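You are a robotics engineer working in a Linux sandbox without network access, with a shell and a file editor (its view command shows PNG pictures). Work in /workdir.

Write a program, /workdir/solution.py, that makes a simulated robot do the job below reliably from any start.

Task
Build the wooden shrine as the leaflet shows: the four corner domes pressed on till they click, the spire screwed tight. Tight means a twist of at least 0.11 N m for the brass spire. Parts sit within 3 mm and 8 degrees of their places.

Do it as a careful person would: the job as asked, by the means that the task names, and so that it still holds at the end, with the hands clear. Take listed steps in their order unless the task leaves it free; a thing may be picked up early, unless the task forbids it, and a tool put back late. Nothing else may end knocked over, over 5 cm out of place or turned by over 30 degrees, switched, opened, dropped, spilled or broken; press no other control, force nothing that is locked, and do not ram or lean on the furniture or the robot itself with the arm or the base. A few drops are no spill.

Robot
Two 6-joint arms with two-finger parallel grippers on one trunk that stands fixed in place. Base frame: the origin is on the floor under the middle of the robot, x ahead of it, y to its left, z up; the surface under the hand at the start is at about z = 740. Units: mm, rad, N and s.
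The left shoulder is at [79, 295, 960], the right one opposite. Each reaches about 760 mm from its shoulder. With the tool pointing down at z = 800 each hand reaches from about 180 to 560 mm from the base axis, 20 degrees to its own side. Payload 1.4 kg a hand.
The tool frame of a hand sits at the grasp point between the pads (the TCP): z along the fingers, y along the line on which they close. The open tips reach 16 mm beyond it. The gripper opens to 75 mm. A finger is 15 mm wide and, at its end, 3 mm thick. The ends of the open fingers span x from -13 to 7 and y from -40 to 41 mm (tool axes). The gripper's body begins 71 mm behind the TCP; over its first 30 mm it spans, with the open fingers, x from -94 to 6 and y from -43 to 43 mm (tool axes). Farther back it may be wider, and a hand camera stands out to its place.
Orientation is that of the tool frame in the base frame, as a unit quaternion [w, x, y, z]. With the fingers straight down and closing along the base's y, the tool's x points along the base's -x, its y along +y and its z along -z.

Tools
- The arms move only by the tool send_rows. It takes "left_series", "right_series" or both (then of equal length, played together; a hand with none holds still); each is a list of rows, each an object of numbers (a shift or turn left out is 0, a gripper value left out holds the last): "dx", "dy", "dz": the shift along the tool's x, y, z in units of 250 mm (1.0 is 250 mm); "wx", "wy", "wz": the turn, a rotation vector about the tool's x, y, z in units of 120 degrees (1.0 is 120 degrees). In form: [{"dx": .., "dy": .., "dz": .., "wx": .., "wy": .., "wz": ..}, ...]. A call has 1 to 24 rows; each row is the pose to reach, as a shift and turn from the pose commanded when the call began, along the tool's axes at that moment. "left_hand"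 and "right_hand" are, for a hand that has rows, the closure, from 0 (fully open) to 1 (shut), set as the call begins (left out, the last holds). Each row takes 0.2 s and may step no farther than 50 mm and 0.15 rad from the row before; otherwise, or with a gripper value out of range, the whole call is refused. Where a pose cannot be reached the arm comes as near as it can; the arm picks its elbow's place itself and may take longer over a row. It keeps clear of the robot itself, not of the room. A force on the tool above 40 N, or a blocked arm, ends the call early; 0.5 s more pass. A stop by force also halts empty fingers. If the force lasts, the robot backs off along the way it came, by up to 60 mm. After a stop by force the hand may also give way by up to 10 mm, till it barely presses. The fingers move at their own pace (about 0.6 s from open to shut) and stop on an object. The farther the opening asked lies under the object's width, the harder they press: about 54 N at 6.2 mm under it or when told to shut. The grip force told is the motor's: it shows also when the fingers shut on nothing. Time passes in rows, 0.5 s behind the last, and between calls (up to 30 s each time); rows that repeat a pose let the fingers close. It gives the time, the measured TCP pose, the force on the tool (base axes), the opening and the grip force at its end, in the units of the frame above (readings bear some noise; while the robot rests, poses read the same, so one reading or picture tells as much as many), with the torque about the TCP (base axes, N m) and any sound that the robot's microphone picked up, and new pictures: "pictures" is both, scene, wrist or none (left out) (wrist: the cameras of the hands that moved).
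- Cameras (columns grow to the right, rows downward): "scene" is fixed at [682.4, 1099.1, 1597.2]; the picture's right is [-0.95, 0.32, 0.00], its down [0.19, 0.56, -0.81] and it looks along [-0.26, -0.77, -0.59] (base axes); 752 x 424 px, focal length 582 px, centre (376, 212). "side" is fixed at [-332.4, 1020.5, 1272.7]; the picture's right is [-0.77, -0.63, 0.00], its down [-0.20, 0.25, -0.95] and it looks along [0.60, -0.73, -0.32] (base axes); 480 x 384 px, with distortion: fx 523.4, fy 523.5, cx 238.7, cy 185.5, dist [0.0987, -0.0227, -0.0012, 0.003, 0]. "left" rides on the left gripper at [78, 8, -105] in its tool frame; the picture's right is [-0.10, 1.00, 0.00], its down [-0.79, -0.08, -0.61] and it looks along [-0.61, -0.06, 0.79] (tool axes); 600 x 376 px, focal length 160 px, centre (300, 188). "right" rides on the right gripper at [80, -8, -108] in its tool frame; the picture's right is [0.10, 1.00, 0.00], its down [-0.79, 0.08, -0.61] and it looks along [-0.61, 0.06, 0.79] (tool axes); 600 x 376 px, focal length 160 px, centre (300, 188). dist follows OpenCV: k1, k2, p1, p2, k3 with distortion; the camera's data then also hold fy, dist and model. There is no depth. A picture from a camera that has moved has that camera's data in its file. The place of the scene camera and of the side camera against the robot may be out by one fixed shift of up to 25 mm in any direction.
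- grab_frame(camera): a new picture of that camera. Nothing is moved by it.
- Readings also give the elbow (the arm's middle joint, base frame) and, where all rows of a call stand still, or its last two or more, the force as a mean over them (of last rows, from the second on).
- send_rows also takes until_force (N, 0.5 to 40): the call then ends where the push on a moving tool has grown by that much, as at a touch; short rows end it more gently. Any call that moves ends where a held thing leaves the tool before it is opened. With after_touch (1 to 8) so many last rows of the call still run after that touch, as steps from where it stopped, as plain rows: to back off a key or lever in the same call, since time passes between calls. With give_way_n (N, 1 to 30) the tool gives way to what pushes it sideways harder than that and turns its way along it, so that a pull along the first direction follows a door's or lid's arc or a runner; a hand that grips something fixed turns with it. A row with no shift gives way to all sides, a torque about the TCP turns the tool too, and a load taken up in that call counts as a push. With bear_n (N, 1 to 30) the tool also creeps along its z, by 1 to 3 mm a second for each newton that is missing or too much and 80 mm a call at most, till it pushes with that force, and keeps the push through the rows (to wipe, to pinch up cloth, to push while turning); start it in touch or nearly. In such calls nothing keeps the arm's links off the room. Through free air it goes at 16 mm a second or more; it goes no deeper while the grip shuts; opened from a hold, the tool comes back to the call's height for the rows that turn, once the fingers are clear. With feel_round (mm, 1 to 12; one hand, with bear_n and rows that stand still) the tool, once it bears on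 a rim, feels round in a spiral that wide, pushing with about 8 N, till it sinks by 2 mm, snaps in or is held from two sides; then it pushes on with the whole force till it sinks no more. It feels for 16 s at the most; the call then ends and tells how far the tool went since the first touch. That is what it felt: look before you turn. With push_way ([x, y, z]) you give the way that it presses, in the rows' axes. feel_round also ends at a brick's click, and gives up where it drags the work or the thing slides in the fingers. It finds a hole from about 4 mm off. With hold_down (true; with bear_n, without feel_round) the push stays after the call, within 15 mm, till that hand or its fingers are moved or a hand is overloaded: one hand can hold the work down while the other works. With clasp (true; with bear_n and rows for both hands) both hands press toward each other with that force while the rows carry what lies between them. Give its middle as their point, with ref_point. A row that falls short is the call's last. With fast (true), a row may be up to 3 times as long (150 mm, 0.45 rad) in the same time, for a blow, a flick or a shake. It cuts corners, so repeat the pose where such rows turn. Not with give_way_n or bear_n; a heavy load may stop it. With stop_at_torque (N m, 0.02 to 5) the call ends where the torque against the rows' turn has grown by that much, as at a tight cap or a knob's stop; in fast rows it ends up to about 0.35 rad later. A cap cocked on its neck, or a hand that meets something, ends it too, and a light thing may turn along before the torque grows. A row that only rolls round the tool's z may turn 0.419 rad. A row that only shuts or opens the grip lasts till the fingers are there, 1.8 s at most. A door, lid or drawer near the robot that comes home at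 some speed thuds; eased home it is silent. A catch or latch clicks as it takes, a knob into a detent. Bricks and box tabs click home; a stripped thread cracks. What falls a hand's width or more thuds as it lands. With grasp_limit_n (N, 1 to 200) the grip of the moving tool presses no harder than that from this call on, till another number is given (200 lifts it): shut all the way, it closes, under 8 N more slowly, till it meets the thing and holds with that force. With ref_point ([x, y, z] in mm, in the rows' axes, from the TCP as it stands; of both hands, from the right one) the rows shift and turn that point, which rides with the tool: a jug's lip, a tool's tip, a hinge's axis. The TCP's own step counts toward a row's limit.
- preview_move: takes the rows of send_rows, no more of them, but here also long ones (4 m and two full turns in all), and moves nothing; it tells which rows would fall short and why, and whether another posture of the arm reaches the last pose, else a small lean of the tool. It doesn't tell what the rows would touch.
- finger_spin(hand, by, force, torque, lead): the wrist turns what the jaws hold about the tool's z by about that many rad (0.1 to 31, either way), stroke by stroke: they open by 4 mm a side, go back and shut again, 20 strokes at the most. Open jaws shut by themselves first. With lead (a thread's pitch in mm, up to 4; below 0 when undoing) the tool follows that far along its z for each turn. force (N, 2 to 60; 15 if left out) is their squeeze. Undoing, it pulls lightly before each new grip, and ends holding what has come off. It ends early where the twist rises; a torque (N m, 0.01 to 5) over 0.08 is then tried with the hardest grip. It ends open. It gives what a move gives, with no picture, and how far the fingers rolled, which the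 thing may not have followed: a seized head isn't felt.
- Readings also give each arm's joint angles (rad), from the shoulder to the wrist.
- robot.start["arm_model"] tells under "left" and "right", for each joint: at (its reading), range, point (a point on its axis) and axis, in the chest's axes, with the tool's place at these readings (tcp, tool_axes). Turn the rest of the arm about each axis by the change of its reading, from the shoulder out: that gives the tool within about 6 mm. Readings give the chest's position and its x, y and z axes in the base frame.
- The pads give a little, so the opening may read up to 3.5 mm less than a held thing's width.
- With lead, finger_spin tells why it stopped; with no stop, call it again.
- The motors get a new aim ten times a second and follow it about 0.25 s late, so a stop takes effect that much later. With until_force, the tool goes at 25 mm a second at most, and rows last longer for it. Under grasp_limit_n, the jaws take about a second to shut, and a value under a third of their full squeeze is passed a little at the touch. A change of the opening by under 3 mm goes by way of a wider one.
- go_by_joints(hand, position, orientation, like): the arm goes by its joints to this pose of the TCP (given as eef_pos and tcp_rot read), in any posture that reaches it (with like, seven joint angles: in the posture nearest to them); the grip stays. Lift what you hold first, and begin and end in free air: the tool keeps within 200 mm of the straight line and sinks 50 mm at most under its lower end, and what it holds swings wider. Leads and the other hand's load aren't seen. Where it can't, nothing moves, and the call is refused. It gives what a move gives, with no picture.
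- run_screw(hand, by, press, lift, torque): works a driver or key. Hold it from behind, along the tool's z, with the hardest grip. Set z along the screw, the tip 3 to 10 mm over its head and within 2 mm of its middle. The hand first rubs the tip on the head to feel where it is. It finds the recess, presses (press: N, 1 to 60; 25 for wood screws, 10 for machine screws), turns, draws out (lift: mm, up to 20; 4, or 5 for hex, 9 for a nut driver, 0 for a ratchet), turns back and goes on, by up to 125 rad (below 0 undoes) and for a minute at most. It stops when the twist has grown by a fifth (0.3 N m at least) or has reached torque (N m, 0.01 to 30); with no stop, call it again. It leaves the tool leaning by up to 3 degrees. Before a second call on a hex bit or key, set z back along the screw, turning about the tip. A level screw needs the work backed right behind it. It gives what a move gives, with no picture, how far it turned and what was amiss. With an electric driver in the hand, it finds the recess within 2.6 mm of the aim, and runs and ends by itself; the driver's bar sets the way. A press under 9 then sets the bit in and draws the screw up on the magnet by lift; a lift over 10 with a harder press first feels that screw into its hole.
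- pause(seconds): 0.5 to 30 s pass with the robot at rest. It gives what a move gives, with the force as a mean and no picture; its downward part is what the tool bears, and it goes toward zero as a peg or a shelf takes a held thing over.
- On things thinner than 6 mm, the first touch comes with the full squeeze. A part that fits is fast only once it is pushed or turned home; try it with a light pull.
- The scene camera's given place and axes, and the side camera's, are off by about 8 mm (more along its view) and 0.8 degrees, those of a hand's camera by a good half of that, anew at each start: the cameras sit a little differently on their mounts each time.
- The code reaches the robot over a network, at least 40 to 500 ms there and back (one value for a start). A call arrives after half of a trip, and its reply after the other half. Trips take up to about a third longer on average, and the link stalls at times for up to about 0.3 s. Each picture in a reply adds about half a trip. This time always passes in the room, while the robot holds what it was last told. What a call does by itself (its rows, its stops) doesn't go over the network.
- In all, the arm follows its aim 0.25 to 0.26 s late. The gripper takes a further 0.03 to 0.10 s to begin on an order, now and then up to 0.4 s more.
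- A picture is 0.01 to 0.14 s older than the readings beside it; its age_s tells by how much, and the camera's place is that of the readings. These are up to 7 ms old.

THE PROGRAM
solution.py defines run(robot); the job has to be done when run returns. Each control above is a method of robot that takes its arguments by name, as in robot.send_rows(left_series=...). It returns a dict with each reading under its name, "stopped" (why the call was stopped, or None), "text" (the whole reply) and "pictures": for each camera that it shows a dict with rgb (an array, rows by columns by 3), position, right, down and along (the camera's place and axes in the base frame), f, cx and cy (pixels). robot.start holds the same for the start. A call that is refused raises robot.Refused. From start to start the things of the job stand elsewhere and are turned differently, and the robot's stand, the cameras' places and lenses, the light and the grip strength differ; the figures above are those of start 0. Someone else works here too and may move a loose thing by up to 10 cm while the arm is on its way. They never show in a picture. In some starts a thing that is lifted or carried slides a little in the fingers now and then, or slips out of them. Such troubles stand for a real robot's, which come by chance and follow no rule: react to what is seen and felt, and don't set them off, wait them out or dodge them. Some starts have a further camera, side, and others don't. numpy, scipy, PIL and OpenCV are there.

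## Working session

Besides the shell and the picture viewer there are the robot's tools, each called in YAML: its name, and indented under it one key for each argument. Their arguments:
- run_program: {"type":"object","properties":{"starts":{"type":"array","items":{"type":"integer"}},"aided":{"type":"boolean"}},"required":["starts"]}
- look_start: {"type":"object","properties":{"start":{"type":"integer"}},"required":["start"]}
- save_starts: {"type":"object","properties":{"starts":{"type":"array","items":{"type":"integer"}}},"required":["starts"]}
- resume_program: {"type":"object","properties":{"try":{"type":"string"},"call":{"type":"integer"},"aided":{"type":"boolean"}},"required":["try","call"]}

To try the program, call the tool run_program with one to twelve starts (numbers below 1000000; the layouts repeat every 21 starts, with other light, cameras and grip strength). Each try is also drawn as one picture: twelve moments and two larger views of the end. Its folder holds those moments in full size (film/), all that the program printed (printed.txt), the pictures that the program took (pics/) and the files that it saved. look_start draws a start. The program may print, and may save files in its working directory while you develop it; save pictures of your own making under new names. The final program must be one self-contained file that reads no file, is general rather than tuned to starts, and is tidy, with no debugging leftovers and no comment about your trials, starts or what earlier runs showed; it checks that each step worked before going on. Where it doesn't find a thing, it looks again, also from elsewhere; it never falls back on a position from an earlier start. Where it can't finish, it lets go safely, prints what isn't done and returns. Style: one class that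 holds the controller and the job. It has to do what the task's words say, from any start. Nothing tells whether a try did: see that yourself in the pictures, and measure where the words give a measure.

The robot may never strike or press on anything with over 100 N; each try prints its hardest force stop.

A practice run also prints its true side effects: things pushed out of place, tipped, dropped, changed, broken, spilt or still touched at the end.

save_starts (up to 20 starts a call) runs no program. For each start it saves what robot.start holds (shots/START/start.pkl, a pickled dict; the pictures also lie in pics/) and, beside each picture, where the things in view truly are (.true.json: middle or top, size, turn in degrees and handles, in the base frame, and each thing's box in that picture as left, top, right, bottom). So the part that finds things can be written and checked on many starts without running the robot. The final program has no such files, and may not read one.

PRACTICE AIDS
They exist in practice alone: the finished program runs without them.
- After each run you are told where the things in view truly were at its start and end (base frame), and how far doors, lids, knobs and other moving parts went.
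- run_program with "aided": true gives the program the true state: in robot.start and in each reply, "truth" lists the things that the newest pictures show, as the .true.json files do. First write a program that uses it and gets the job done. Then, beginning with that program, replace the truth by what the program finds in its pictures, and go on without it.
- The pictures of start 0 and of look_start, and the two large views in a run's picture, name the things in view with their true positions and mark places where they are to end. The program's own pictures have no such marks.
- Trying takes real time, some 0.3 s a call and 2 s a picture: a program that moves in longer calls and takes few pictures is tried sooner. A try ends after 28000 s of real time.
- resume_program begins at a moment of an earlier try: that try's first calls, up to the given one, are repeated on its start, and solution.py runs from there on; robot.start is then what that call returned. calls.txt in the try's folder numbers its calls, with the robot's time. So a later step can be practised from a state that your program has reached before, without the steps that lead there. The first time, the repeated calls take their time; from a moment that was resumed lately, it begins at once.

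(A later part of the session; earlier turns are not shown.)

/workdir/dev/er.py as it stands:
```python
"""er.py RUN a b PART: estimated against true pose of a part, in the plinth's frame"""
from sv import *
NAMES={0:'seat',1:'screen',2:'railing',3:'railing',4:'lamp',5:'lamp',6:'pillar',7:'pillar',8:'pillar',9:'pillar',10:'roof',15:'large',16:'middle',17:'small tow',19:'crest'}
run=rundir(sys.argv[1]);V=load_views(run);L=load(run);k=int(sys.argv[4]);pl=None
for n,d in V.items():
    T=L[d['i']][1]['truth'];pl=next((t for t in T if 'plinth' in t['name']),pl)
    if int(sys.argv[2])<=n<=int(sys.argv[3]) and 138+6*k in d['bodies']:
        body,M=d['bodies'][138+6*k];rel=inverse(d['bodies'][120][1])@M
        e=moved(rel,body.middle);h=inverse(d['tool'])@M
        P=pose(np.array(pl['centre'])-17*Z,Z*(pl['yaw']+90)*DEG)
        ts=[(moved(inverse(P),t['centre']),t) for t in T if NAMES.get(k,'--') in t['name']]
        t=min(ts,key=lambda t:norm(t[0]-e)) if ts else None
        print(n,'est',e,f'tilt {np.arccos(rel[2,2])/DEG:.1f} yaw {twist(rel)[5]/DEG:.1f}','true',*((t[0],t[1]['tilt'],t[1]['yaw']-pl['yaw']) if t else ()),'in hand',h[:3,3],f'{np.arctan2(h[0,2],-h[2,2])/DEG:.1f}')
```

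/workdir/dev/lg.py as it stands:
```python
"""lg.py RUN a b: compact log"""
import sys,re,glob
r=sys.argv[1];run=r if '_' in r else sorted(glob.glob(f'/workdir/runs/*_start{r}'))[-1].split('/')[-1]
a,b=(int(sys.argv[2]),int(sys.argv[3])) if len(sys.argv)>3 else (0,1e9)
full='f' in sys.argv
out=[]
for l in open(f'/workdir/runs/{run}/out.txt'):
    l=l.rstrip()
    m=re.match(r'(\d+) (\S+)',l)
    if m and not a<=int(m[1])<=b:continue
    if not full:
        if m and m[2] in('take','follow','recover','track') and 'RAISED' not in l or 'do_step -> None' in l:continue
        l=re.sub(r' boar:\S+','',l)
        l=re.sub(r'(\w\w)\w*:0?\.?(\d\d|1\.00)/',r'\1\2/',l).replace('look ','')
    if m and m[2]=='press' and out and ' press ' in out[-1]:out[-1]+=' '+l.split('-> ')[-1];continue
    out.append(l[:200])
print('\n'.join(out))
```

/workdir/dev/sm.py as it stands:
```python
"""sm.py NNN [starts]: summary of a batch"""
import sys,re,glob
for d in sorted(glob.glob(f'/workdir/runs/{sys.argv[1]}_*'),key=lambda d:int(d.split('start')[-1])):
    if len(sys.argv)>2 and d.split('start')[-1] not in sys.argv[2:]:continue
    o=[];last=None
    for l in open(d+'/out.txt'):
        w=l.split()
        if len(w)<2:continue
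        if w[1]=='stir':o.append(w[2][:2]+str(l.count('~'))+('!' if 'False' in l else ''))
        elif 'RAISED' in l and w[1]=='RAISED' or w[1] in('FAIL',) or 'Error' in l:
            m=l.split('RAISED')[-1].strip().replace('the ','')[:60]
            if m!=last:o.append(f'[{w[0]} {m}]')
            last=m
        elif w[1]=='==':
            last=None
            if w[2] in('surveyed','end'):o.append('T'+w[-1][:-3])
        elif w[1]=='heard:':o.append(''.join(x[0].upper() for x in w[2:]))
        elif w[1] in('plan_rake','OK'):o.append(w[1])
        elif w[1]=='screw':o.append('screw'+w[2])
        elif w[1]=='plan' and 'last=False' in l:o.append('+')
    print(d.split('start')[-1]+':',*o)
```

run_program:
  starts: [22,24,25,26,27,31,32,33,35,36,40,41]
  aided: true

```text
start 22: the program ran to its end; ended at 635 s after 346 calls; force stops 0; side effects: shrine screen is still touched; picture: runs/026_start22/film.png
truly, at the start (base frame, mm): shrine plinth middle [479.0, -110.0, 766.0], turned -90.0 degrees; red shrine seat middle [256.0, -344.0, 753.0], turned 85.0 degrees; fretted back screen middle [495.0, -410.0, 808.0], turned -90.0 degrees; side railing middle [420.0, -301.0, 776.0], turned -90.0 degrees; small shrine lamp middle [433.0, -229.0, 767.0], turned 169.0 degrees; side railing middle [420.0, -409.0, 776.0], turned -90.0 degrees; small shrine lamp middle [650.0, -473.0, 758.0], turned -6.0 degrees; shrine pillar middle [575.0, -327.0, 827.0], turned -90.0 degrees; shrine pillar middle [575.0, -379.0, 827.0], turned -90.0 degrees; shrine pillar middle [575.0, -431.0, 827.0], turned -90.0 degrees; shrine pillar middle [575.0, -483.0, 827.0], turned -90.0 degrees; shrine roof middle [520.0, 95.0, 791.0], turned -90.0 degrees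; large tower tier middle [326.0, 247.0, 759.0], turned 28.0 degrees; middle tower tier middle [390.0, 79.0, 759.0], turned -84.0 degrees; small tower tier middle [453.0, 236.0, 759.0], turned 163.0 degrees; brass arch crest middle [495.0, -285.0, 772.0], turned -90.0 degrees
truly, at the end (base frame, mm): shrine plinth middle [479.0, -110.0, 766.0], turned -90.0 degrees; red shrine seat middle [497.0, -110.0, 790.0], turned 91.0 degrees; fretted back screen middle [496.0, -419.0, 819.0], turned -90.0 degrees; side railing middle [420.0, -301.0, 776.0], turned -90.0 degrees; small shrine lamp middle [433.0, -229.0, 767.0], turned 169.0 degrees; side railing middle [420.0, -409.0, 776.0], turned -90.0 degrees; small shrine lamp middle [650.0, -473.0, 758.0], turned -6.0 degrees; shrine pillar middle [575.0, -327.0, 827.0], turned -90.0 degrees; shrine pillar middle [575.0, -379.0, 827.0], turned -90.0 degrees; shrine pillar middle [575.0, -431.0, 827.0], turned -90.0 degrees; shrine pillar middle [575.0, -483.0, 827.0], turned -90.0 degrees; shrine roof middle [520.0, 95.0, 791.0], turned -90.0 degrees; large tower tier middle [326.0, 247.0, 759.0], turned 28.0 degrees; middle tower tier middle [390.0, 79.0, 759.0], turned -84.0 degrees; small tower tier middle [453.0, 236.0, 759.0], turned 163.0 degrees; brass arch crest middle [495.0, -285.0, 772.0], turned -90.0 degrees
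out of time
1 0 135

start 24: the program ran to its end; ended at 1535 s after 910 calls; force stops 0; side effects: none; picture: runs/026_start24/film.png
truly, at the start (base frame, mm): shrine plinth middle [479.0, -160.0, 766.0], turned -90.0 degrees; red shrine seat middle [263.0, -489.0, 753.0], turned -180.0 degrees; fretted back screen middle [495.0, -460.0, 808.0], turned -90.0 degrees; side railing middle [420.0, -351.0, 776.0], turned -90.0 degrees; small shrine lamp middle [374.0, -276.0, 767.0], turned -47.0 degrees; side railing middle [420.0, -459.0, 776.0], turned -90.0 degrees; small shrine lamp middle [256.0, -242.0, 758.0], turned -141.0 degrees; shrine pillar middle [575.0, -377.0, 827.0], turned -90.0 degrees; shrine pillar middle [575.0, -429.0, 827.0], turned -90.0 degrees; shrine pillar middle [575.0, -481.0, 827.0], turned -90.0 degrees; shrine pillar middle [575.0, -533.0, 827.0], turned -90.0 degrees; shrine roof middle [520.0, 45.0, 791.0], turned -90.0 degrees; large tower tier middle [405.0, 2.0, 759.0], turned -85.0 degrees; middle tower tier middle [481.0, 250.0, 757.0], turned -110.0 degrees; small tower tier middle [400.0, 105.0, 759.0], turned -90.0 degrees; brass arch crest middle [495.0, -335.0, 772.0], turned -90.0 degrees
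truly, at the end (base frame, mm): shrine plinth middle [478.0, -161.0, 766.0], turned -100.0 degrees; red shrine seat middle [496.0, -164.0, 790.0], turned -100.0 degrees; fretted back screen middle [540.0, -173.0, 829.0], turned 80.0 degrees; side railing middle [505.0, -107.0, 797.0], turned -11.0 degrees; small shrine lamp middle [423.0, -93.0, 794.0], turned -71.0 degrees; side railing middle [484.0, -221.0, 797.0], turned -11.0 degrees; small shrine lamp middle [402.0, -206.0, 794.0], turned 140.0 degrees; shrine pillar middle [551.0, -116.0, 844.0], turned -11.0 degrees; shrine pillar middle [530.0, -230.0, 844.0], turned -10.0 degrees; shrine pillar middle [458.0, -98.0, 844.0], turned -101.0 degrees; shrine pillar middle [437.0, -212.0, 844.0], turned -100.0 degrees; shrine roof middle [494.0, -164.0, 940.0], turned -101.0 degrees; large tower tier middle [494.0, -164.0, 920.0], turned 79.0 degrees; middle tower tier middle [494.0, -164.0, 940.0], turned 79.0 degrees; small tower tier middle [494.0, -164.0, 960.0], turned -101.0 degrees; brass arch crest middle [441.0, -154.0, 920.0], turned -101.0 degrees
20 4 228

start 25: the program ran to its end; ended at 1152 s after 746 calls; force stops 0; side effects: shrine dome is still touched; picture: runs/026_start25/film.png
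truly, at the start (base frame, mm): shrine plinth middle [486.0, -35.0, 766.0], turned -103.0 degrees; red shrine seat middle [266.0, -9.0, 757.0], turned -76.0 degrees; fretted back screen middle [495.0, -310.0, 808.0], turned -90.0 degrees; side railing middle [420.0, -201.0, 776.0], turned -90.0 degrees; small shrine lamp middle [457.0, -393.0, 767.0], turned 66.0 degrees; side railing middle [420.0, -309.0, 776.0], turned -90.0 degrees; small shrine lamp middle [622.0, -278.0, 758.0], turned 105.0 degrees; shrine pillar middle [575.0, -227.0, 827.0], turned -90.0 degrees; shrine pillar middle [575.0, -279.0, 827.0], turned -90.0 degrees; shrine pillar middle [575.0, -331.0, 827.0], turned -90.0 degrees; shrine pillar middle [575.0, -383.0, 827.0], turned -90.0 degrees; shrine roof middle [520.0, 195.0, 791.0], turned -90.0 degrees; large tower tier middle [594.0, 429.0, 755.0], turned 31.0 degrees; middle tower tier middle [391.0, 400.0, 757.0], turned 164.0 degrees; small tower tier middle [270.0, 194.0, 755.0], turned -135.0 degrees; brass arch crest middle [495.0, -185.0, 772.0], turned -90.0 degrees
truly, at the end (base frame, mm): shrine plinth middle [487.0, -35.0, 766.0], turned -103.0 degrees; red shrine seat middle [504.0, -40.0, 790.0], turned -103.0 degrees; fretted back screen middle [548.0, -49.0, 829.0], turned 77.0 degrees; side railing middle [516.0, 18.0, 797.0], turned 166.0 degrees; small shrine lamp middle [408.0, -75.0, 794.0], turned 109.0 degrees; side railing middle [489.0, -95.0, 797.0], turned -14.0 degrees; small shrine lamp middle [436.0, 37.0, 794.0], turned -164.0 degrees; shrine pillar middle [446.0, -84.0, 845.0], turned -103.0 degrees; shrine pillar middle [562.0, 8.0, 845.0], turned -13.0 degrees; shrine pillar middle [537.0, -105.0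, 845.0], turned -13.0 degrees; shrine pillar middle [470.0, 29.0, 844.0], turned -14.0 degrees; shrine roof middle [505.0, -38.0, 940.0], turned -102.0 degrees; large tower tier middle [594.0, 430.0, 755.0], turned 31.0 degrees; middle tower tier middle [391.0, 402.0, 757.0], turned 165.0 degrees; small tower tier middle [269.0, 194.0, 755.0], turned -135.0 degrees; brass arch crest middle [495.0, -185.0, 772.0], turned -90.0 degrees
out of time
14 0 200

start 26: the program ran to its end; ended at 645 s after 375 calls; force stops 0; side effects: shrine rail is still touched; picture: runs/026_start26/film.png
truly, at the start (base frame, mm): shrine plinth middle [529.0, -10.0, 766.0], turned -90.0 degrees; red shrine seat middle [326.0, -82.0, 759.0], turned -119.0 degrees; fretted back screen middle [545.0, -310.0, 808.0], turned -90.0 degrees; side railing middle [470.0, -201.0, 776.0], turned -90.0 degrees; small shrine lamp middle [349.0, -378.0, 767.0], turned 21.0 degrees; side railing middle [470.0, -309.0, 776.0], turned -90.0 degrees; small shrine lamp middle [385.0, -167.0, 767.0], turned -16.0 degrees; shrine pillar middle [625.0, -227.0, 827.0], turned -90.0 degrees; shrine pillar middle [625.0, -279.0, 827.0], turned -90.0 degrees; shrine pillar middle [625.0, -331.0, 827.0], turned -90.0 degrees; shrine pillar middle [625.0, -383.0, 827.0], turned -90.0 degrees; shrine roof middle [570.0, 195.0, 791.0], turned -90.0 degrees; large tower tier middle [639.0, 402.0, 757.0], turned 151.0 degrees; middle tower tier middle [488.0, 336.0, 759.0], turned 180.0 degrees; small tower tier middle [374.0, -5.0, 759.0], turned -99.0 degrees; brass arch crest middle [545.0, -185.0, 772.0], turned -90.0 degrees
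truly, at the end (base frame, mm): shrine plinth middle [472.0, -18.0, 766.0], turned -128.0 degrees; red shrine seat middle [486.0, -29.0, 790.0], turned -128.0 degrees; fretted back screen middle [522.0, -57.0, 829.0], turned 52.0 degrees; side railing middle [519.0, 17.0, 802.0], turned 141.0 degrees; small shrine lamp middle [349.0, -378.0, 767.0], turned 21.0 degrees; side railing middle [470.0, -309.0, 776.0], turned -90.0 degrees; small shrine lamp middle [385.0, -167.0, 767.0], turned -16.0 degrees; shrine pillar middle [625.0, -227.0, 827.0], turned -90.0 degrees; shrine pillar middle [625.0, -279.0, 827.0], turned -90.0 degrees; shrine pillar middle [625.0, -331.0, 827.0], turned -90.0 degrees; shrine pillar middle [625.0, -383.0, 827.0], turned -90.0 degrees; shrine roof middle [570.0, 195.0, 791.0], turned -90.0 degrees; large tower tier middle [639.0, 403.0, 757.0], turned 152.0 degrees; middle tower tier middle [488.0, 336.0, 759.0], turned 180.0 degrees; small tower tier middle [393.0, 461.0, 750.0], turned -116.0 degrees; brass arch crest middle [545.0, -185.0, 772.0], turned -90.0 degrees
out of time
2 0 164

start 27: the program ran to its end; ended at 1636 s after 961 calls; force stops 0; side effects: none; picture: runs/026_start27/film.png
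truly, at the start (base frame, mm): shrine plinth middle [429.0, -160.0, 766.0], turned -90.0 degrees; red shrine seat middle [348.0, -550.0, 762.0], turned -97.0 degrees; fretted back screen middle [445.0, -460.0, 808.0], turned -90.0 degrees; side railing middle [370.0, -351.0, 776.0], turned -90.0 degrees; small shrine lamp middle [211.0, -225.0, 758.0], turned 146.0 degrees; side railing middle [370.0, -459.0, 776.0], turned -90.0 degrees; small shrine lamp middle [415.0, -579.0, 758.0], turned -154.0 degrees; shrine pillar middle [525.0, -377.0, 827.0], turned -90.0 degrees; shrine pillar middle [525.0, -429.0, 827.0], turned -90.0 degrees; shrine pillar middle [525.0, -481.0, 827.0], turned -90.0 degrees; shrine pillar middle [525.0, -533.0, 827.0], turned -90.0 degrees; shrine roof middle [380.0, 40.0, 791.0], turned 17.0 degrees; large tower tier middle [501.0, 244.0, 758.0], turned -122.0 degrees; middle tower tier middle [681.0, 170.0, 750.0], turned 32.0 degrees; small tower tier middle [312.0, 212.0, 759.0], turned -65.0 degrees; brass arch crest middle [445.0, -335.0, 772.0], turned -90.0 degrees
truly, at the end (base frame, mm): shrine plinth middle [430.0, -160.0, 766.0], turned -90.0 degrees; red shrine seat middle [448.0, -160.0, 790.0], turned -89.0 degrees; fretted back screen middle [493.0, -160.0, 829.0], turned 90.0 degrees; side railing middle [446.0, -102.0, 797.0], turned 0.0 degrees; small shrine lamp middle [363.0, -102.0, 794.0], turned 23.0 degrees; side railing middle [445.0, -218.0, 797.0], turned 0.0 degrees; small shrine lamp middle [364.0, -218.0, 794.0], turned -41.0 degrees; shrine pillar middle [493.0, -102.0, 844.0], turned 0.0 degrees; shrine pillar middle [493.0, -218.0, 844.0], turned -90.0 degrees; shrine pillar middle [399.0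, -102.0, 844.0], turned -91.0 degrees; shrine pillar middle [399.0, -218.0, 844.0], turned -89.0 degrees; shrine roof middle [445.0, -160.0, 940.0], turned -90.0 degrees; large tower tier middle [445.0, -159.0, 920.0], turned -90.0 degrees; middle tower tier middle [445.0, -160.0, 940.0], turned -90.0 degrees; small tower tier middle [445.0, -159.0, 960.0], turned -90.0 degrees; brass arch crest middle [391.0, -160.0, 920.0], turned -90.0 degrees
20 4 226

start 31: the program ran to its end; ended at 1864 s after 1099 calls; force stops 0; side effects: none; picture: runs/026_start31/film.png
truly, at the start (base frame, mm): shrine plinth middle [429.0, 40.0, 766.0], turned -90.0 degrees; red shrine seat middle [294.0, -51.0, 762.0], turned 79.0 degrees; fretted back screen middle [445.0, -260.0, 808.0], turned -90.0 degrees; side railing middle [370.0, -151.0, 776.0], turned -90.0 degrees; small shrine lamp middle [587.0, -321.0, 750.0], turned 91.0 degrees; side railing middle [370.0, -259.0, 776.0], turned -90.0 degrees; small shrine lamp middle [208.0, -12.0, 758.0], turned -116.0 degrees; shrine pillar middle [525.0, -177.0, 827.0], turned -90.0 degrees; shrine pillar middle [525.0, -229.0, 827.0], turned -90.0 degrees; shrine pillar middle [525.0, -281.0, 827.0], turned -90.0 degrees; shrine pillar middle [525.0, -333.0, 827.0], turned -90.0 degrees; shrine roof middle [467.0, 220.0, 791.0], turned -8.0 degrees; large tower tier middle [670.0, 288.0, 750.0], turned -8.0 degrees; middle tower tier middle [387.0, 419.0, 759.0], turned 166.0 degrees; small tower tier middle [278.0, 377.0, 759.0], turned 52.0 degrees; brass arch crest middle [445.0, -135.0, 772.0], turned -90.0 degrees
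truly, at the end (base frame, mm): shrine plinth middle [429.0, 40.0, 766.0], turned -90.0 degrees; red shrine seat middle [447.0, 40.0, 790.0], turned 89.0 degrees; fretted back screen middle [492.0, 39.0, 829.0], turned -90.0 degrees; side railing middle [445.0, 98.0, 797.0], turned 0.0 degrees; small shrine lamp middle [363.0, 99.0, 794.0], turned 124.0 degrees; side railing middle [444.0, -18.0, 797.0], turned -180.0 degrees; small shrine lamp middle [355.0, -7.0, 790.0], turned 41.0 degrees; shrine pillar middle [492.0, 98.0, 844.0], turned -91.0 degrees; shrine pillar middle [492.0, -18.0, 844.0], turned 0.0 degrees; shrine pillar middle [398.0, -18.0, 844.0], turned -90.0 degrees; shrine pillar middle [398.0, 98.0, 844.0], turned 0.0 degrees; shrine roof middle [444.0, 40.0, 940.0], turned -90.0 degrees; large tower tier middle [444.0, 41.0, 920.0], turned -90.0 degrees; middle tower tier middle [445.0, 41.0, 940.0], turned 89.0 degrees; small tower tier middle [444.0, 41.0, 960.0], turned -90.0 degrees; brass arch crest middle [391.0, 41.0, 920.0], turned -90.0 degrees
20 4 230

start 32: the program ran to its end; ended at 1829 s after 1052 calls; force stops 0; side effects: shrine crest is still touched; picture: runs/026_start32/film.png
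truly, at the start (base frame, mm): shrine plinth middle [500.0, -93.0, 766.0], turned -179.0 degrees; red shrine seat middle [364.0, -40.0, 762.0], turned 6.0 degrees; fretted back screen middle [495.0, -360.0, 808.0], turned -90.0 degrees; side railing middle [420.0, -251.0, 776.0], turned -90.0 degrees; small shrine lamp middle [327.0, -414.0, 767.0], turned -56.0 degrees; side railing middle [420.0, -359.0, 776.0], turned -90.0 degrees; small shrine lamp middle [364.0, -144.0, 767.0], turned -10.0 degrees; shrine pillar middle [575.0, -277.0, 827.0], turned -90.0 degrees; shrine pillar middle [575.0, -329.0, 827.0], turned -90.0 degrees; shrine pillar middle [575.0, -381.0, 827.0], turned -90.0 degrees; shrine pillar middle [575.0, -433.0, 827.0], turned -90.0 degrees; shrine roof middle [520.0, 145.0, 791.0], turned -90.0 degrees; large tower tier middle [631.0, 337.0, 755.0], turned 90.0 degrees; middle tower tier middle [451.0, 308.0, 759.0], turned -127.0 degrees; small tower tier middle [356.0, 261.0, 759.0], turned -145.0 degrees; brass arch crest middle [495.0, -235.0, 772.0], turned -90.0 degrees
truly, at the end (base frame, mm): shrine plinth middle [500.0, -92.0, 766.0], turned 170.0 degrees; red shrine seat middle [497.0, -110.0, 790.0], turned -9.0 degrees; fretted back screen middle [489.0, -154.0, 829.0], turned -10.0 degrees; side railing middle [554.0, -118.0, 797.0], turned -99.0 degrees; small shrine lamp middle [454.0, -17.0, 794.0], turned -66.0 degrees; side railing middle [440.0, -98.0, 797.0], turned 81.0 degrees; small shrine lamp middle [568.0, -37.0, 794.0], turned 18.0 degrees; shrine pillar middle [547.0, -164.0, 844.0], turned -98.0 degrees; shrine pillar middle [432.0, -144.0, 844.0], turned -100.0 degrees; shrine pillar middle [563.0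, -71.0, 844.0], turned -100.0 degrees; shrine pillar middle [448.0, -51.0, 844.0], turned -100.0 degrees; shrine roof middle [498.0, -108.0, 940.0], turned 170.0 degrees; large tower tier middle [498.0, -108.0, 920.0], turned 169.0 degrees; middle tower tier middle [498.0, -108.0, 940.0], turned 170.0 degrees; small tower tier middle [498.0, -108.0, 960.0], turned 170.0 degrees; brass arch crest middle [511.0, -57.0, 927.0], turned 169.0 degrees
out of time
19 4 228

start 33: the program ran to its end; ended at 1517 s after 883 calls; force stops 0; side effects: none; picture: runs/026_start33/film.png
truly, at the start (base frame, mm): shrine plinth middle [429.0, -160.0, 766.0], turned -90.0 degrees; red shrine seat middle [292.0, -191.0, 762.0], turned -176.0 degrees; fretted back screen middle [445.0, -460.0, 808.0], turned -90.0 degrees; side railing middle [370.0, -351.0, 776.0], turned -90.0 degrees; small shrine lamp middle [406.0, -571.0, 758.0], turned -19.0 degrees; side railing middle [370.0, -459.0, 776.0], turned -90.0 degrees; small shrine lamp middle [305.0, -534.0, 767.0], turned 119.0 degrees; shrine pillar middle [525.0, -377.0, 827.0], turned -90.0 degrees; shrine pillar middle [525.0, -429.0, 827.0], turned -90.0 degrees; shrine pillar middle [525.0, -481.0, 827.0], turned -90.0 degrees; shrine pillar middle [525.0, -533.0, 827.0], turned -90.0 degrees; shrine roof middle [470.0, 45.0, 791.0], turned -90.0 degrees; large tower tier middle [453.0, 270.0, 755.0], turned 151.0 degrees; middle tower tier middle [245.0, 189.0, 759.0], turned -74.0 degrees; small tower tier middle [351.0, 166.0, 759.0], turned -126.0 degrees; brass arch crest middle [445.0, -335.0, 772.0], turned -90.0 degrees
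truly, at the end (base frame, mm): shrine plinth middle [429.0, -160.0, 766.0], turned -90.0 degrees; red shrine seat middle [447.0, -160.0, 790.0], turned 91.0 degrees; fretted back screen middle [488.0, -160.0, 829.0], turned 90.0 degrees; side railing middle [445.0, -102.0, 797.0], turned 0.0 degrees; small shrine lamp middle [363.0, -219.0, 794.0], turned 102.0 degrees; side railing middle [445.0, -218.0, 797.0], turned 0.0 degrees; small shrine lamp middle [363.0, -102.0, 794.0], turned 136.0 degrees; shrine pillar middle [493.0, -103.0, 844.0], turned 0.0 degrees; shrine pillar middle [492.0, -219.0, 844.0], turned -90.0 degrees; shrine pillar middle [399.0, -102.0, 844.0], turned -91.0 degrees; shrine pillar middle [398.0, -218.0, 844.0], turned -90.0 degrees; shrine roof middle [445.0, -160.0, 940.0], turned -91.0 degrees; large tower tier middle [446.0, -160.0, 920.0], turned 90.0 degrees; middle tower tier middle [445.0, -161.0, 940.0], turned -91.0 degrees; small tower tier middle [446.0, -161.0, 960.0], turned -91.0 degrees; brass arch crest middle [392.0, -160.0, 920.0], turned -91.0 degrees
20 4 195

start 35: the program ran to its end; ended at 1825 s after 1218 calls; force stops 0; side effects: none; picture: runs/026_start35/film.png
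truly, at the start (base frame, mm): shrine plinth middle [529.0, -103.0, 766.0], turned -90.0 degrees; red shrine seat middle [668.0, -555.0, 753.0], turned 173.0 degrees; fretted back screen middle [543.0, -403.0, 808.0], turned -90.0 degrees; side railing middle [469.0, -294.0, 776.0], turned -90.0 degrees; small shrine lamp middle [414.0, -136.0, 767.0], turned 31.0 degrees; side railing middle [468.0, -402.0, 776.0], turned -90.0 degrees; small shrine lamp middle [395.0, -535.0, 750.0], turned -18.0 degrees; shrine pillar middle [624.0, -321.0, 827.0], turned -90.0 degrees; shrine pillar middle [624.0, -373.0, 827.0], turned -90.0 degrees; shrine pillar middle [623.0, -425.0, 827.0], turned -90.0 degrees; shrine pillar middle [623.0, -477.0, 827.0], turned -90.0 degrees; shrine roof middle [571.0, 102.0, 791.0], turned -90.0 degrees; large tower tier middle [512.0, 278.0, 759.0], turned 79.0 degrees; middle tower tier middle [322.0, 196.0, 756.0], turned 60.0 degrees; small tower tier middle [394.0, 55.0, 759.0], turned -85.0 degrees; brass arch crest middle [544.0, -278.0, 772.0], turned -90.0 degrees
truly, at the end (base frame, mm): shrine plinth middle [506.0, -78.0, 766.0], turned -91.0 degrees; red shrine seat middle [523.0, -79.0, 790.0], turned -91.0 degrees; fretted back screen middle [564.0, -79.0, 829.0], turned 89.0 degrees; side railing middle [523.0, -21.0, 797.0], turned 178.0 degrees; small shrine lamp middle [441.0, -19.0, 794.0], turned 149.0 degrees; side railing middle [520.0, -136.0, 797.0], turned -1.0 degrees; small shrine lamp middle [438.0, -135.0, 794.0], turned 90.0 degrees; shrine pillar middle [570.0, -22.0, 844.0], turned -92.0 degrees; shrine pillar middle [567.0, -138.0, 844.0], turned -91.0 degrees; shrine pillar middle [476.0, -19.0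, 844.0], turned -92.0 degrees; shrine pillar middle [473.0, -135.0, 844.0], turned -91.0 degrees; shrine roof middle [522.0, -79.0, 940.0], turned -91.0 degrees; large tower tier middle [522.0, -79.0, 920.0], turned 89.0 degrees; middle tower tier middle [522.0, -79.0, 940.0], turned 88.0 degrees; small tower tier middle [522.0, -79.0, 960.0], turned -92.0 degrees; brass arch crest middle [544.0, -278.0, 772.0], turned -90.0 degrees
out of time
18 4 280

start 36: the program ran to its end; ended at 1236 s after 625 calls; force stops 0; side effects: none; picture: runs/026_start36/film.png
truly, at the start (base frame, mm): shrine plinth middle [529.0, -10.0, 766.0], turned -90.0 degrees; red shrine seat middle [385.0, -60.0, 762.0], turned -4.0 degrees; fretted back screen middle [545.0, -310.0, 808.0], turned -90.0 degrees; side railing middle [470.0, -201.0, 776.0], turned -90.0 degrees; small shrine lamp middle [511.0, -442.0, 758.0], turned 180.0 degrees; side railing middle [470.0, -309.0, 776.0], turned -90.0 degrees; small shrine lamp middle [306.0, -164.0, 750.0], turned -88.0 degrees; shrine pillar middle [625.0, -227.0, 827.0], turned -90.0 degrees; shrine pillar middle [625.0, -279.0, 827.0], turned -90.0 degrees; shrine pillar middle [625.0, -331.0, 827.0], turned -90.0 degrees; shrine pillar middle [625.0, -383.0, 827.0], turned -90.0 degrees; shrine roof middle [570.0, 195.0, 791.0], turned -90.0 degrees; large tower tier middle [774.0, 289.0, 750.0], turned 97.0 degrees; middle tower tier middle [359.0, 309.0, 759.0], turned -22.0 degrees; small tower tier middle [389.0, 20.0, 759.0], turned -152.0 degrees; brass arch crest middle [545.0, -185.0, 772.0], turned -90.0 degrees
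truly, at the end (base frame, mm): shrine plinth middle [495.0, -15.0, 766.0], turned -115.0 degrees; red shrine seat middle [511.0, -23.0, 790.0], turned -115.0 degrees; fretted back screen middle [552.0, -41.0, 829.0], turned 65.0 degrees; side railing middle [533.0, 31.0, 797.0], turned 155.0 degrees; small shrine lamp middle [460.0, 66.0, 794.0], turned -133.0 degrees; side railing middle [485.0, -74.0, 797.0], turned -25.0 degrees; small shrine lamp middle [177.0, -62.0, 56.0], turned 19.0 degrees; shrine pillar middle [625.0, -227.0, 827.0], turned -90.0 degrees; shrine pillar middle [625.0, -279.0, 827.0], turned -90.0 degrees; shrine pillar middle [625.0, -331.0, 827.0], turned -90.0 degrees; shrine pillar middle [625.0, -383.0, 827.0], turned -90.0 degrees; shrine roof middle [570.0, 195.0, 791.0], turned -90.0 degrees; large tower tier middle [774.0, 289.0, 750.0], turned 97.0 degrees; middle tower tier middle [359.0, 309.0, 759.0], turned -22.0 degrees; small tower tier middle [377.0, 478.0, 750.0], turned -121.0 degrees; brass arch crest middle [545.0, -185.0, 772.0], turned -90.0 degrees
out of time
5 0 217

start 40: the program ran to its end; ended at 964 s after 621 calls; force stops 0; side effects: none; picture: runs/026_start40/film.png
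truly, at the start (base frame, mm): shrine plinth middle [479.0, 40.0, 766.0], turned -90.0 degrees; red shrine seat middle [302.0, -132.0, 762.0], turned 134.0 degrees; fretted back screen middle [495.0, -260.0, 808.0], turned -90.0 degrees; side railing middle [420.0, -151.0, 776.0], turned -90.0 degrees; small shrine lamp middle [646.0, -208.0, 758.0], turned -39.0 degrees; side railing middle [420.0, -259.0, 776.0], turned -90.0 degrees; small shrine lamp middle [459.0, -211.0, 767.0], turned -94.0 degrees; shrine pillar middle [575.0, -177.0, 827.0], turned -90.0 degrees; shrine pillar middle [575.0, -229.0, 827.0], turned -90.0 degrees; shrine pillar middle [575.0, -281.0, 827.0], turned -90.0 degrees; shrine pillar middle [575.0, -333.0, 827.0], turned -90.0 degrees; shrine roof middle [520.0, 245.0, 791.0], turned -90.0 degrees; large tower tier middle [474.0, 437.0, 759.0], turned 142.0 degrees; middle tower tier middle [393.0, 232.0, 759.0], turned -4.0 degrees; small tower tier middle [650.0, 343.0, 750.0], turned -78.0 degrees; brass arch crest middle [495.0, -135.0, 772.0], turned -90.0 degrees
truly, at the end (base frame, mm): shrine plinth middle [479.0, 40.0, 766.0], turned -90.0 degrees; red shrine seat middle [497.0, 40.0, 790.0], turned 89.0 degrees; fretted back screen middle [542.0, 40.0, 829.0], turned -90.0 degrees; side railing middle [495.0, 98.0, 797.0], turned 0.0 degrees; small shrine lamp middle [413.0, -18.0, 794.0], turned -8.0 degrees; side railing middle [495.0, -18.0, 797.0], turned 180.0 degrees; small shrine lamp middle [413.0, 98.0, 794.0], turned -34.0 degrees; shrine pillar middle [448.0, -18.0, 844.0], turned -91.0 degrees; shrine pillar middle [542.0, 98.0, 844.0], turned 0.0 degrees; shrine pillar middle [542.0, -18.0, 844.0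], turned -90.0 degrees; shrine pillar middle [448.0, 98.0, 844.0], turned 0.0 degrees; shrine roof middle [495.0, 40.0, 940.0], turned -90.0 degrees; large tower tier middle [474.0, 437.0, 759.0], turned 142.0 degrees; middle tower tier middle [393.0, 232.0, 759.0], turned -4.0 degrees; small tower tier middle [650.0, 343.0, 750.0], turned -78.0 degrees; brass arch crest middle [495.0, -135.0, 772.0], turned -90.0 degrees
cate(thing)[0]
           ~~~~~~~~~~~^^^^^^^
  File "/workdir/dev/shrine.py", line 681, in locate
    place = place @ thing.local
            ~~~~~~^~~~~~~~~~~~~
ValueError: matmul: Input operand 1 does not have enough dimensions (has 0, gufunc core with signature (n?,k),(k,m?)->(n?,m?) requires 1)

14 2 230

start 41: the program ran to its end; ended at 887 s after 577 calls; force stops 0; side effects: none; picture: runs/026_start41/film.png
truly, at the start (base frame, mm): shrine plinth middle [479.0, -10.0, 766.0], turned -90.0 degrees; red shrine seat middle [266.0, 150.0, 758.0], turned -30.0 degrees; fretted back screen middle [495.0, -310.0, 808.0], turned -90.0 degrees; side railing middle [420.0, -201.0, 776.0], turned -90.0 degrees; small shrine lamp middle [559.0, -175.0, 767.0], turned 106.0 degrees; side railing middle [420.0, -309.0, 776.0], turned -90.0 degrees; small shrine lamp middle [410.0, -428.0, 758.0], turned 44.0 degrees; shrine pillar middle [575.0, -227.0, 827.0], turned -90.0 degrees; shrine pillar middle [575.0, -279.0, 827.0], turned -90.0 degrees; shrine pillar middle [575.0, -331.0, 827.0], turned -90.0 degrees; shrine pillar middle [575.0, -383.0, 827.0], turned -90.0 degrees; shrine roof middle [520.0, 195.0, 791.0], turned -90.0 degrees; large tower tier middle [715.0, 269.0, 750.0], turned -84.0 degrees; middle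 tower tier middle [360.0, 316.0, 759.0], turned -2.0 degrees; small tower tier middle [344.0, -29.0, 759.0], turned 152.0 degrees; brass arch crest middle [495.0, -185.0, 772.0], turned -90.0 degrees
truly, at the end (base frame, mm): shrine plinth middle [479.0, -10.0, 766.0], turned -90.0 degrees; red shrine seat middle [497.0, -10.0, 790.0], turned -90.0 degrees; fretted back screen middle [542.0, -10.0, 829.0], turned -90.0 degrees; side railing middle [495.0, 48.0, 797.0], turned 180.0 degrees; small shrine lamp middle [413.0, 48.0, 794.0], turned 134.0 degrees; side railing middle [495.0, -68.0, 797.0], turned 180.0 degrees; small shrine lamp middle [412.0, -68.0, 794.0], turned 114.0 degrees; shrine pillar middle [542.0, 48.0, 844.0], turned -90.0 degrees; shrine pillar middle [542.0, -68.0, 844.0], turned -89.0 degrees; shrine pillar middle [448.0, 48.0, 845.0], turned -90.0 degrees; shrine pillar middle [448.0, -68.0, 844.0], turned -90.0 degrees; shrine roof middle [495.0, -10.0, 940.0], turned -90.0 degrees; large tower tier middle [715.0, 269.0, 750.0], turned -84.0 degrees; middle tower tier middle [360.0, 316.0, 759.0], turned -2.0 degrees; small tower tier middle [344.0, -29.0, 759.0], turned 152.0 degrees; brass arch crest middle [495.0, -185.0, 772.0], turned -90.0 degrees
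cate(thing)[0]
           ~~~~~~~~~~~^^^^^^^
  File "/workdir/dev/shrine.py", line 681, in locate
    place = place @ thing.local
            ~~~~~~^~~~~~~~~~~~~
ValueError: matmul: Input operand 1 does not have enough dimensions (has 0, gufunc core with signature (n?,k),(k,m?)->(n?,m?) requires 1)

14 2 185
```

```bash
cd /workdir/dev; python3 sm.py 026 | cut -c1-900; python3 fin.py 026
```

```text
22: T339 T339 se1 ba5! ba5! ba5! ba5! [211 back screen does not go in.] ba5! ba5! ba5! [283 back screen cannot be lined up.] ba5! ba5! [343 343 FAIL out of time] T634
24: T309 T347 se0 ba4 ra1 ra0 la1 la0 pi1 pi0 pi0 pi0 ro0 do0 S S do0 S do1 S do0 + la0 + mi0 sm1 + sp0 P P screw19.49 cr0 S S OK T1534
25: T292 T292 se0 ba2 ra1 ra0 + + la5! la5! la5! la2 la0 pi1 pi2 pi1 pi1 [430 back screen is not where it was.] ro0 do0 S S do0 S do0 + P do5! do5! PP do5! [633 arm falls short.] [639 no free way for arm.] do5! do5! do5! do5! [713 dome does not go in.] do5! do5! [746 746 FAIL out of time] T1151
26: T265 + T331 se0 ba0 ra5! ra5! ra5! ra5! [270 railing does not go in.] ra5! ra5! ra5! ra5! [375 375 FAIL out of time] T645
27: T292 T292 se3 ba0 ra0 ra1 la0 la0 pi1 pi5 pi0 pi0 [333 back screen is not where it was.] ro2 do0 S + do0 S S do0 S do0 + la0 plan_rake + mi0 [621 small tier is not where it was.] sm0 sp1 P PP P screw19.66 cr0 S S S S OK T1635
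31: T406 T406 se3 ba5! ba3 ra0 ra2 + + la4 la0 pi0 pi0 pi0 pi0 ro0 S do0 P S [569 dome cannot be lined up.] S do1 S do0 S do0 plan_rake plan_rake la0 mi0 [774 arm falls short.] sm0 sp0 PPP P screw19.49 cr0 S S S S OK T1863
32: T285 T323 se1 ba4 ra3 ra1 la3 la0 pi0 pi0 pi1 pi1 + ro0 + do0 S do0 S do5! S do1 S do0 plan_rake plan_rake la1 mi0 sm1 + [648 arm falls short.] + sp1 screw19.33 cr5! cr5! cr5! cr5! [959 crest does not go in.] cr5! cr5! cr5! cr5! cr5! cr5! [1052 1052 FAIL out of time] T1828
33: T293 T293 se1 ba1 ra0 ra0 la2 la2 pi0 pi3 pi0 pi0 [341 back screen is not where it was.] ro0 S do0 do0 S S do0 + do0 S la0 mi2 [558 middle tier is not where it was.] sm0 sm0 sp1 P screw19.49 cr5 S OK T1516
35: T246 + T310 se0 ba5! ba3 ba5 [230 railing is not where it was.] ra5! ra1 ra0 la3 + la5! la1 pi1 pi0 pi0 pi0 [498 back screen is not where it was.] ro0 [565 stopped in row 9 (right hand): held thing left tool; command] [566 dome is not in fingers.] [605 dome is not where it was.] [627 stopped in row 7 (right hand): held thing left tool; command] [628 dome is not in fingers.] + [658 arm falls short.] S do0 S do0 do0 S S do1 + la1 [815 large tier is not where it was.] [847 middle tier cannot be lined up.] mi0 [868 middle tier is not where it was.] sm2 sp0 [921 spire is not where it was.] [1020 spire is nowhere to be seen.] [1218 1218 FAIL out of time] T1824
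36: T262 + + [115 dome is not where it was.] + T404 se0 ba1 [204 railing is not where it was.] ra1 ra5! ra1 + T [274 stopped in row 12 (right hand): held thing left tool; comman] [275 lamp is not in fingers.] la1 [390 lamp is nowhere to be seen.] [625 625 FAIL out of time] T1235
40: T245 T245 se5! se1 ba1 ra0 ra1 la1 + + la0 pi0 pi1 pi0 pi0 [376 back screen is not where it was.] ro1 S do0 P S do0 [491 dome is not where it was.] + S do0 [568 dome is not where it was.] [ValueError: ValueError: matmul: Input operand 1 does not have enough dim] T964
41: T266 T266 se1 ba0 ra1 ra0 la1 la1 pi1 pi1 pi1 pi2 [365 back screen is not where it was.] ro0 S do0 do0 [468 dome is not where it was.] S do0 [528 dome is not where it was.] [ValueError: ValueError: matmul: Input operand 1 does not have enough dim] T886
22 2 back s(0,8,9 t2 y0)
24 15
25 11 lamp(-2,1,-0 t0 y0) pillar(1,1,0 t2 y0) pillar(2,1,0 t2 y0) roof(2,1,0 t0 y1)
26 3 railin(-1,-1,5 t9 y-1)
27 15
31 15 lamp(1,-1,7 t4 y0)
32 15 crest(2,5,8 t4 y-1)
33 15 back s(-4,0,0 t5 y0)
35 14 back s(-5,0,0 t5 y0)
36 5
40 11
41 11
```

```bash
cd /workdir/dev; python3 lg.py 22 125 185 | cut -c1-220; python3 er.py 22 125 185 1
```

```text
125 l pl80/1.4/0.1 ro86/0.3/0.0
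125 identify [v123 v125 v110 v112] dome [252.7 164.9 740. ] -> <0.71 508 [248.3 178.8 739.9] y1 t0.5>
125 register dome14 [248.3 178.8 739.9] y1 t0.5 -> None
125 choose_site -> [ 480.5 -112.5  748.5] y-0 t0.1
125 == surveyed cpu 117 clock 339.20
125 choose_site -> [ 480.5 -112.5  748.5] y-0 t0.1
125 == surveyed cpu 118 clock 339.20
125 == step 0 seat cpu 118 clock 339.20
125 plan seat0 -> <right w40 c6.6 last=True [18.  0. 28.] y0 t0.0 lean10>
128 r pl86/1.0/0.1 se66/0.5/0.4
130 r pl66/1.2/0.1 se69/0.5/0.8
134 r pl80/0.6/0.1 se68/1.5/1.6
136 r pl89/0.5/0.1 ro57/0.3/0.0 se66/0.5/0.5
138 r pl86/0.6/0.0 ro59/0.2/0.0 se56/0.3/0.3
141 stir seat True -0.3,-0.6,9.7 1.0,-1.6,4.1 ~1.0,-0.5,2.9 2.0,-2.5,1.8
142 r pl84/1.3/0.1 ro66/0.2/0.0 se67/0.2/0.2
145 aside 1.9 above 2.1 angle 1.0
146 r pl87/1.2/0.2 ro45/0.3/0.0 se78/0.8/0.7
146 aside 0.6 above 0.5 angle 0.7
146 == step 1 back screen cpu 120 clock 373.20
146 plan back screen1 -> <right w6 c6.7 last=True [63.  0. 24.] y180 t0.0 lean30>
149 r pl00/0.0/0.0 ro00/0.0/0.0 ba73/0.4/0.5
151 r pl00/0.0/0.0 ro00/0.0/0.0 ba57/0.3/0.1
155 r pl00/0.0/0.0 ro00/0.0/0.0 ba71/0.8/0.4
158 r pl83/1.1/0.2 ro60/0.2/0.0 ba71/0.2/0.4
162 r pl81/0.9/0.1 ro58/0.2/0.0 ba79/0.5/0.6
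164 r pl82/0.6/0.0 ro58/0.2/0.0 ba77/0.7/0.6
170 stir back screen False 0.3,2.3,16.4 0.5,1.7,13.3 ~1.1,-1.1,11.7 ~1.3,1.9,16.1 ~0.4,-0.6,11.8 ~0.5,1.7,16.2 ~0.9,-1.3,11.4
170 aside 4.2 above 11.3 angle 3.3
172 r pl82/0.6/0.1 ro62/0.2/0.0 ba78/0.4/0.5
173 r pl82/0.1/0.0 ro60/0.2/0.0 ba79/0.2/0.2
175 r pl82/0.6/0.1 ro59/0.1/0.0 ba80/0.3/0.1
181 stir back screen False 0.1,0.4,16.8 1.0,0.4,14.1 ~1.0,0.2,16.0 ~0.5,1.0,12.0 ~0.8,2.2,15.9 ~0.6,0.1,12.1 ~0.7,1.6,16.4
181 aside 3.3 above 16.3 angle 3.4
182 r pl83/0.7/0.1 ro59/0.1/0.0 ba77/0.1/0.1
183 r pl83/0.8/0.0 ro59/0.2/0.0 ba78/0.2/0.0
125 est [  16.1 -299.7   59.3] tilt 0.2 yaw -0.0 true [  16. -300.   59.] 0 0.0 in hand [-486.3 -228.8  257. ] -20.0
128 est [  15.8 -299.7   59.3] tilt 0.2 yaw -0.0 true [  16. -300.   59.] 0 0.0 in hand [  41.6 -243.    62.3] -10.0
130 est [  15.7 -299.7   59.3] tilt 0.2 yaw -0.1 true [  16. -300.   59.] 0 0.0 in hand [  45.4 -244.9   14.5] -10.6
134 est [  15.5 -299.7   59.3] tilt 0.2 yaw -0.1 true [  16. -300.   59.] 0 0.0 in hand [  47.7 -245.1   32.9] -11.0
136 est [  16.1 -299.9   59.3] tilt 0.1 yaw 0.0 true [  16. -300.   59.] 0 0.0 in hand [306.5   7.5  23.3] -10.5
138 est [  15.9 -300.2   59.3] tilt 0.2 yaw 0.0 true [  16. -300.   59.] 0 0.0 in hand [306.1   4.7   3.5] -11.1
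142 est [  15.4 -300.1   59.4] tilt 0.2 yaw -0.0 true [  16. -300.   59.] 0 0.0 in hand [304.8   5.6  -3. ] -11.0
146 est [  15.4 -300.    59.4] tilt 0.2 yaw -0.0 true [  16. -300.   59.] 0 0.0 in hand [304.8   4.3  51.1] -10.7
149 est [  15.6 -300.6   59.2] tilt 0.4 yaw 0.1 true [  16. -300.   59.] 0 0.0 in hand [ 40.3   1.8 129.9] -30.4
151 est [  15.6 -300.6   59.1] tilt 0.4 yaw 0.1 true [  16. -300.   59.] 0 0.0 in hand [44.3 -0.3 88.4] -30.2
155 est [  13.2 -301.1   80. ] tilt 0.5 yaw -0.0 true [  14. -300.   80.] 1 0.0 in hand [41.7 -0.1 82. ] -29.4
158 est [ 64.2  -4.3 111.7] tilt 0.6 yaw 179.5 true [ 64.  -2. 106.] 4 179.0 in hand [41.4 -0.3 82.3] -29.1
162 est [63.   1.  93.8] tilt 0.6 yaw 179.9 true [63.  4. 87.] 4 180.0 in hand [40.6 -0.4 82.4] -28.6
164 est [63.2  1.6 96.4] tilt 0.8 yaw -180.0 true [63.  4. 90.] 3 180.0 in hand [39.4 -0.5 82.6] -27.9
172 est [ 62.   -1.4 105.8] tilt 3.8 yaw 179.4 true [62.  1. 99.] 6 180.0 in hand [38.6 -0.5 82.9] -27.4
173 est [ 61.7  -1.5 105.4] tilt 3.7 yaw 179.5 true [61.  1. 99.] 6 180.0 in hand [38.9 -0.4 82.8] -27.5
175 est [63.  -0.1 96.8] tilt 0.4 yaw 179.8 true [63.  2. 90.] 2 180.0 in hand [39.  -0.4 82.7] -27.5
182 est [60.3  3.  95.7] tilt 3.3 yaw 179.0 true [60.  5. 89.] 3 179.0 in hand [39.  -0.4 82.8] -27.4
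183 est [60.4  3.1 96. ] tilt 3.3 yaw 179.0 true [60.  5. 89.] 3 179.0 in hand [39.  -0.5 82.6] -27.4
```

```bash
cd /workdir/dev; python3 sv.py 22 155 158 164 175 s=3 c=240,20,360,260 k=4; cp ../v/a.png ../v/b.png; python3 sv.py 22 155 158 164 175 s=3 c=240,20,360,260 k=4 raw
```

```text
(no output)
```

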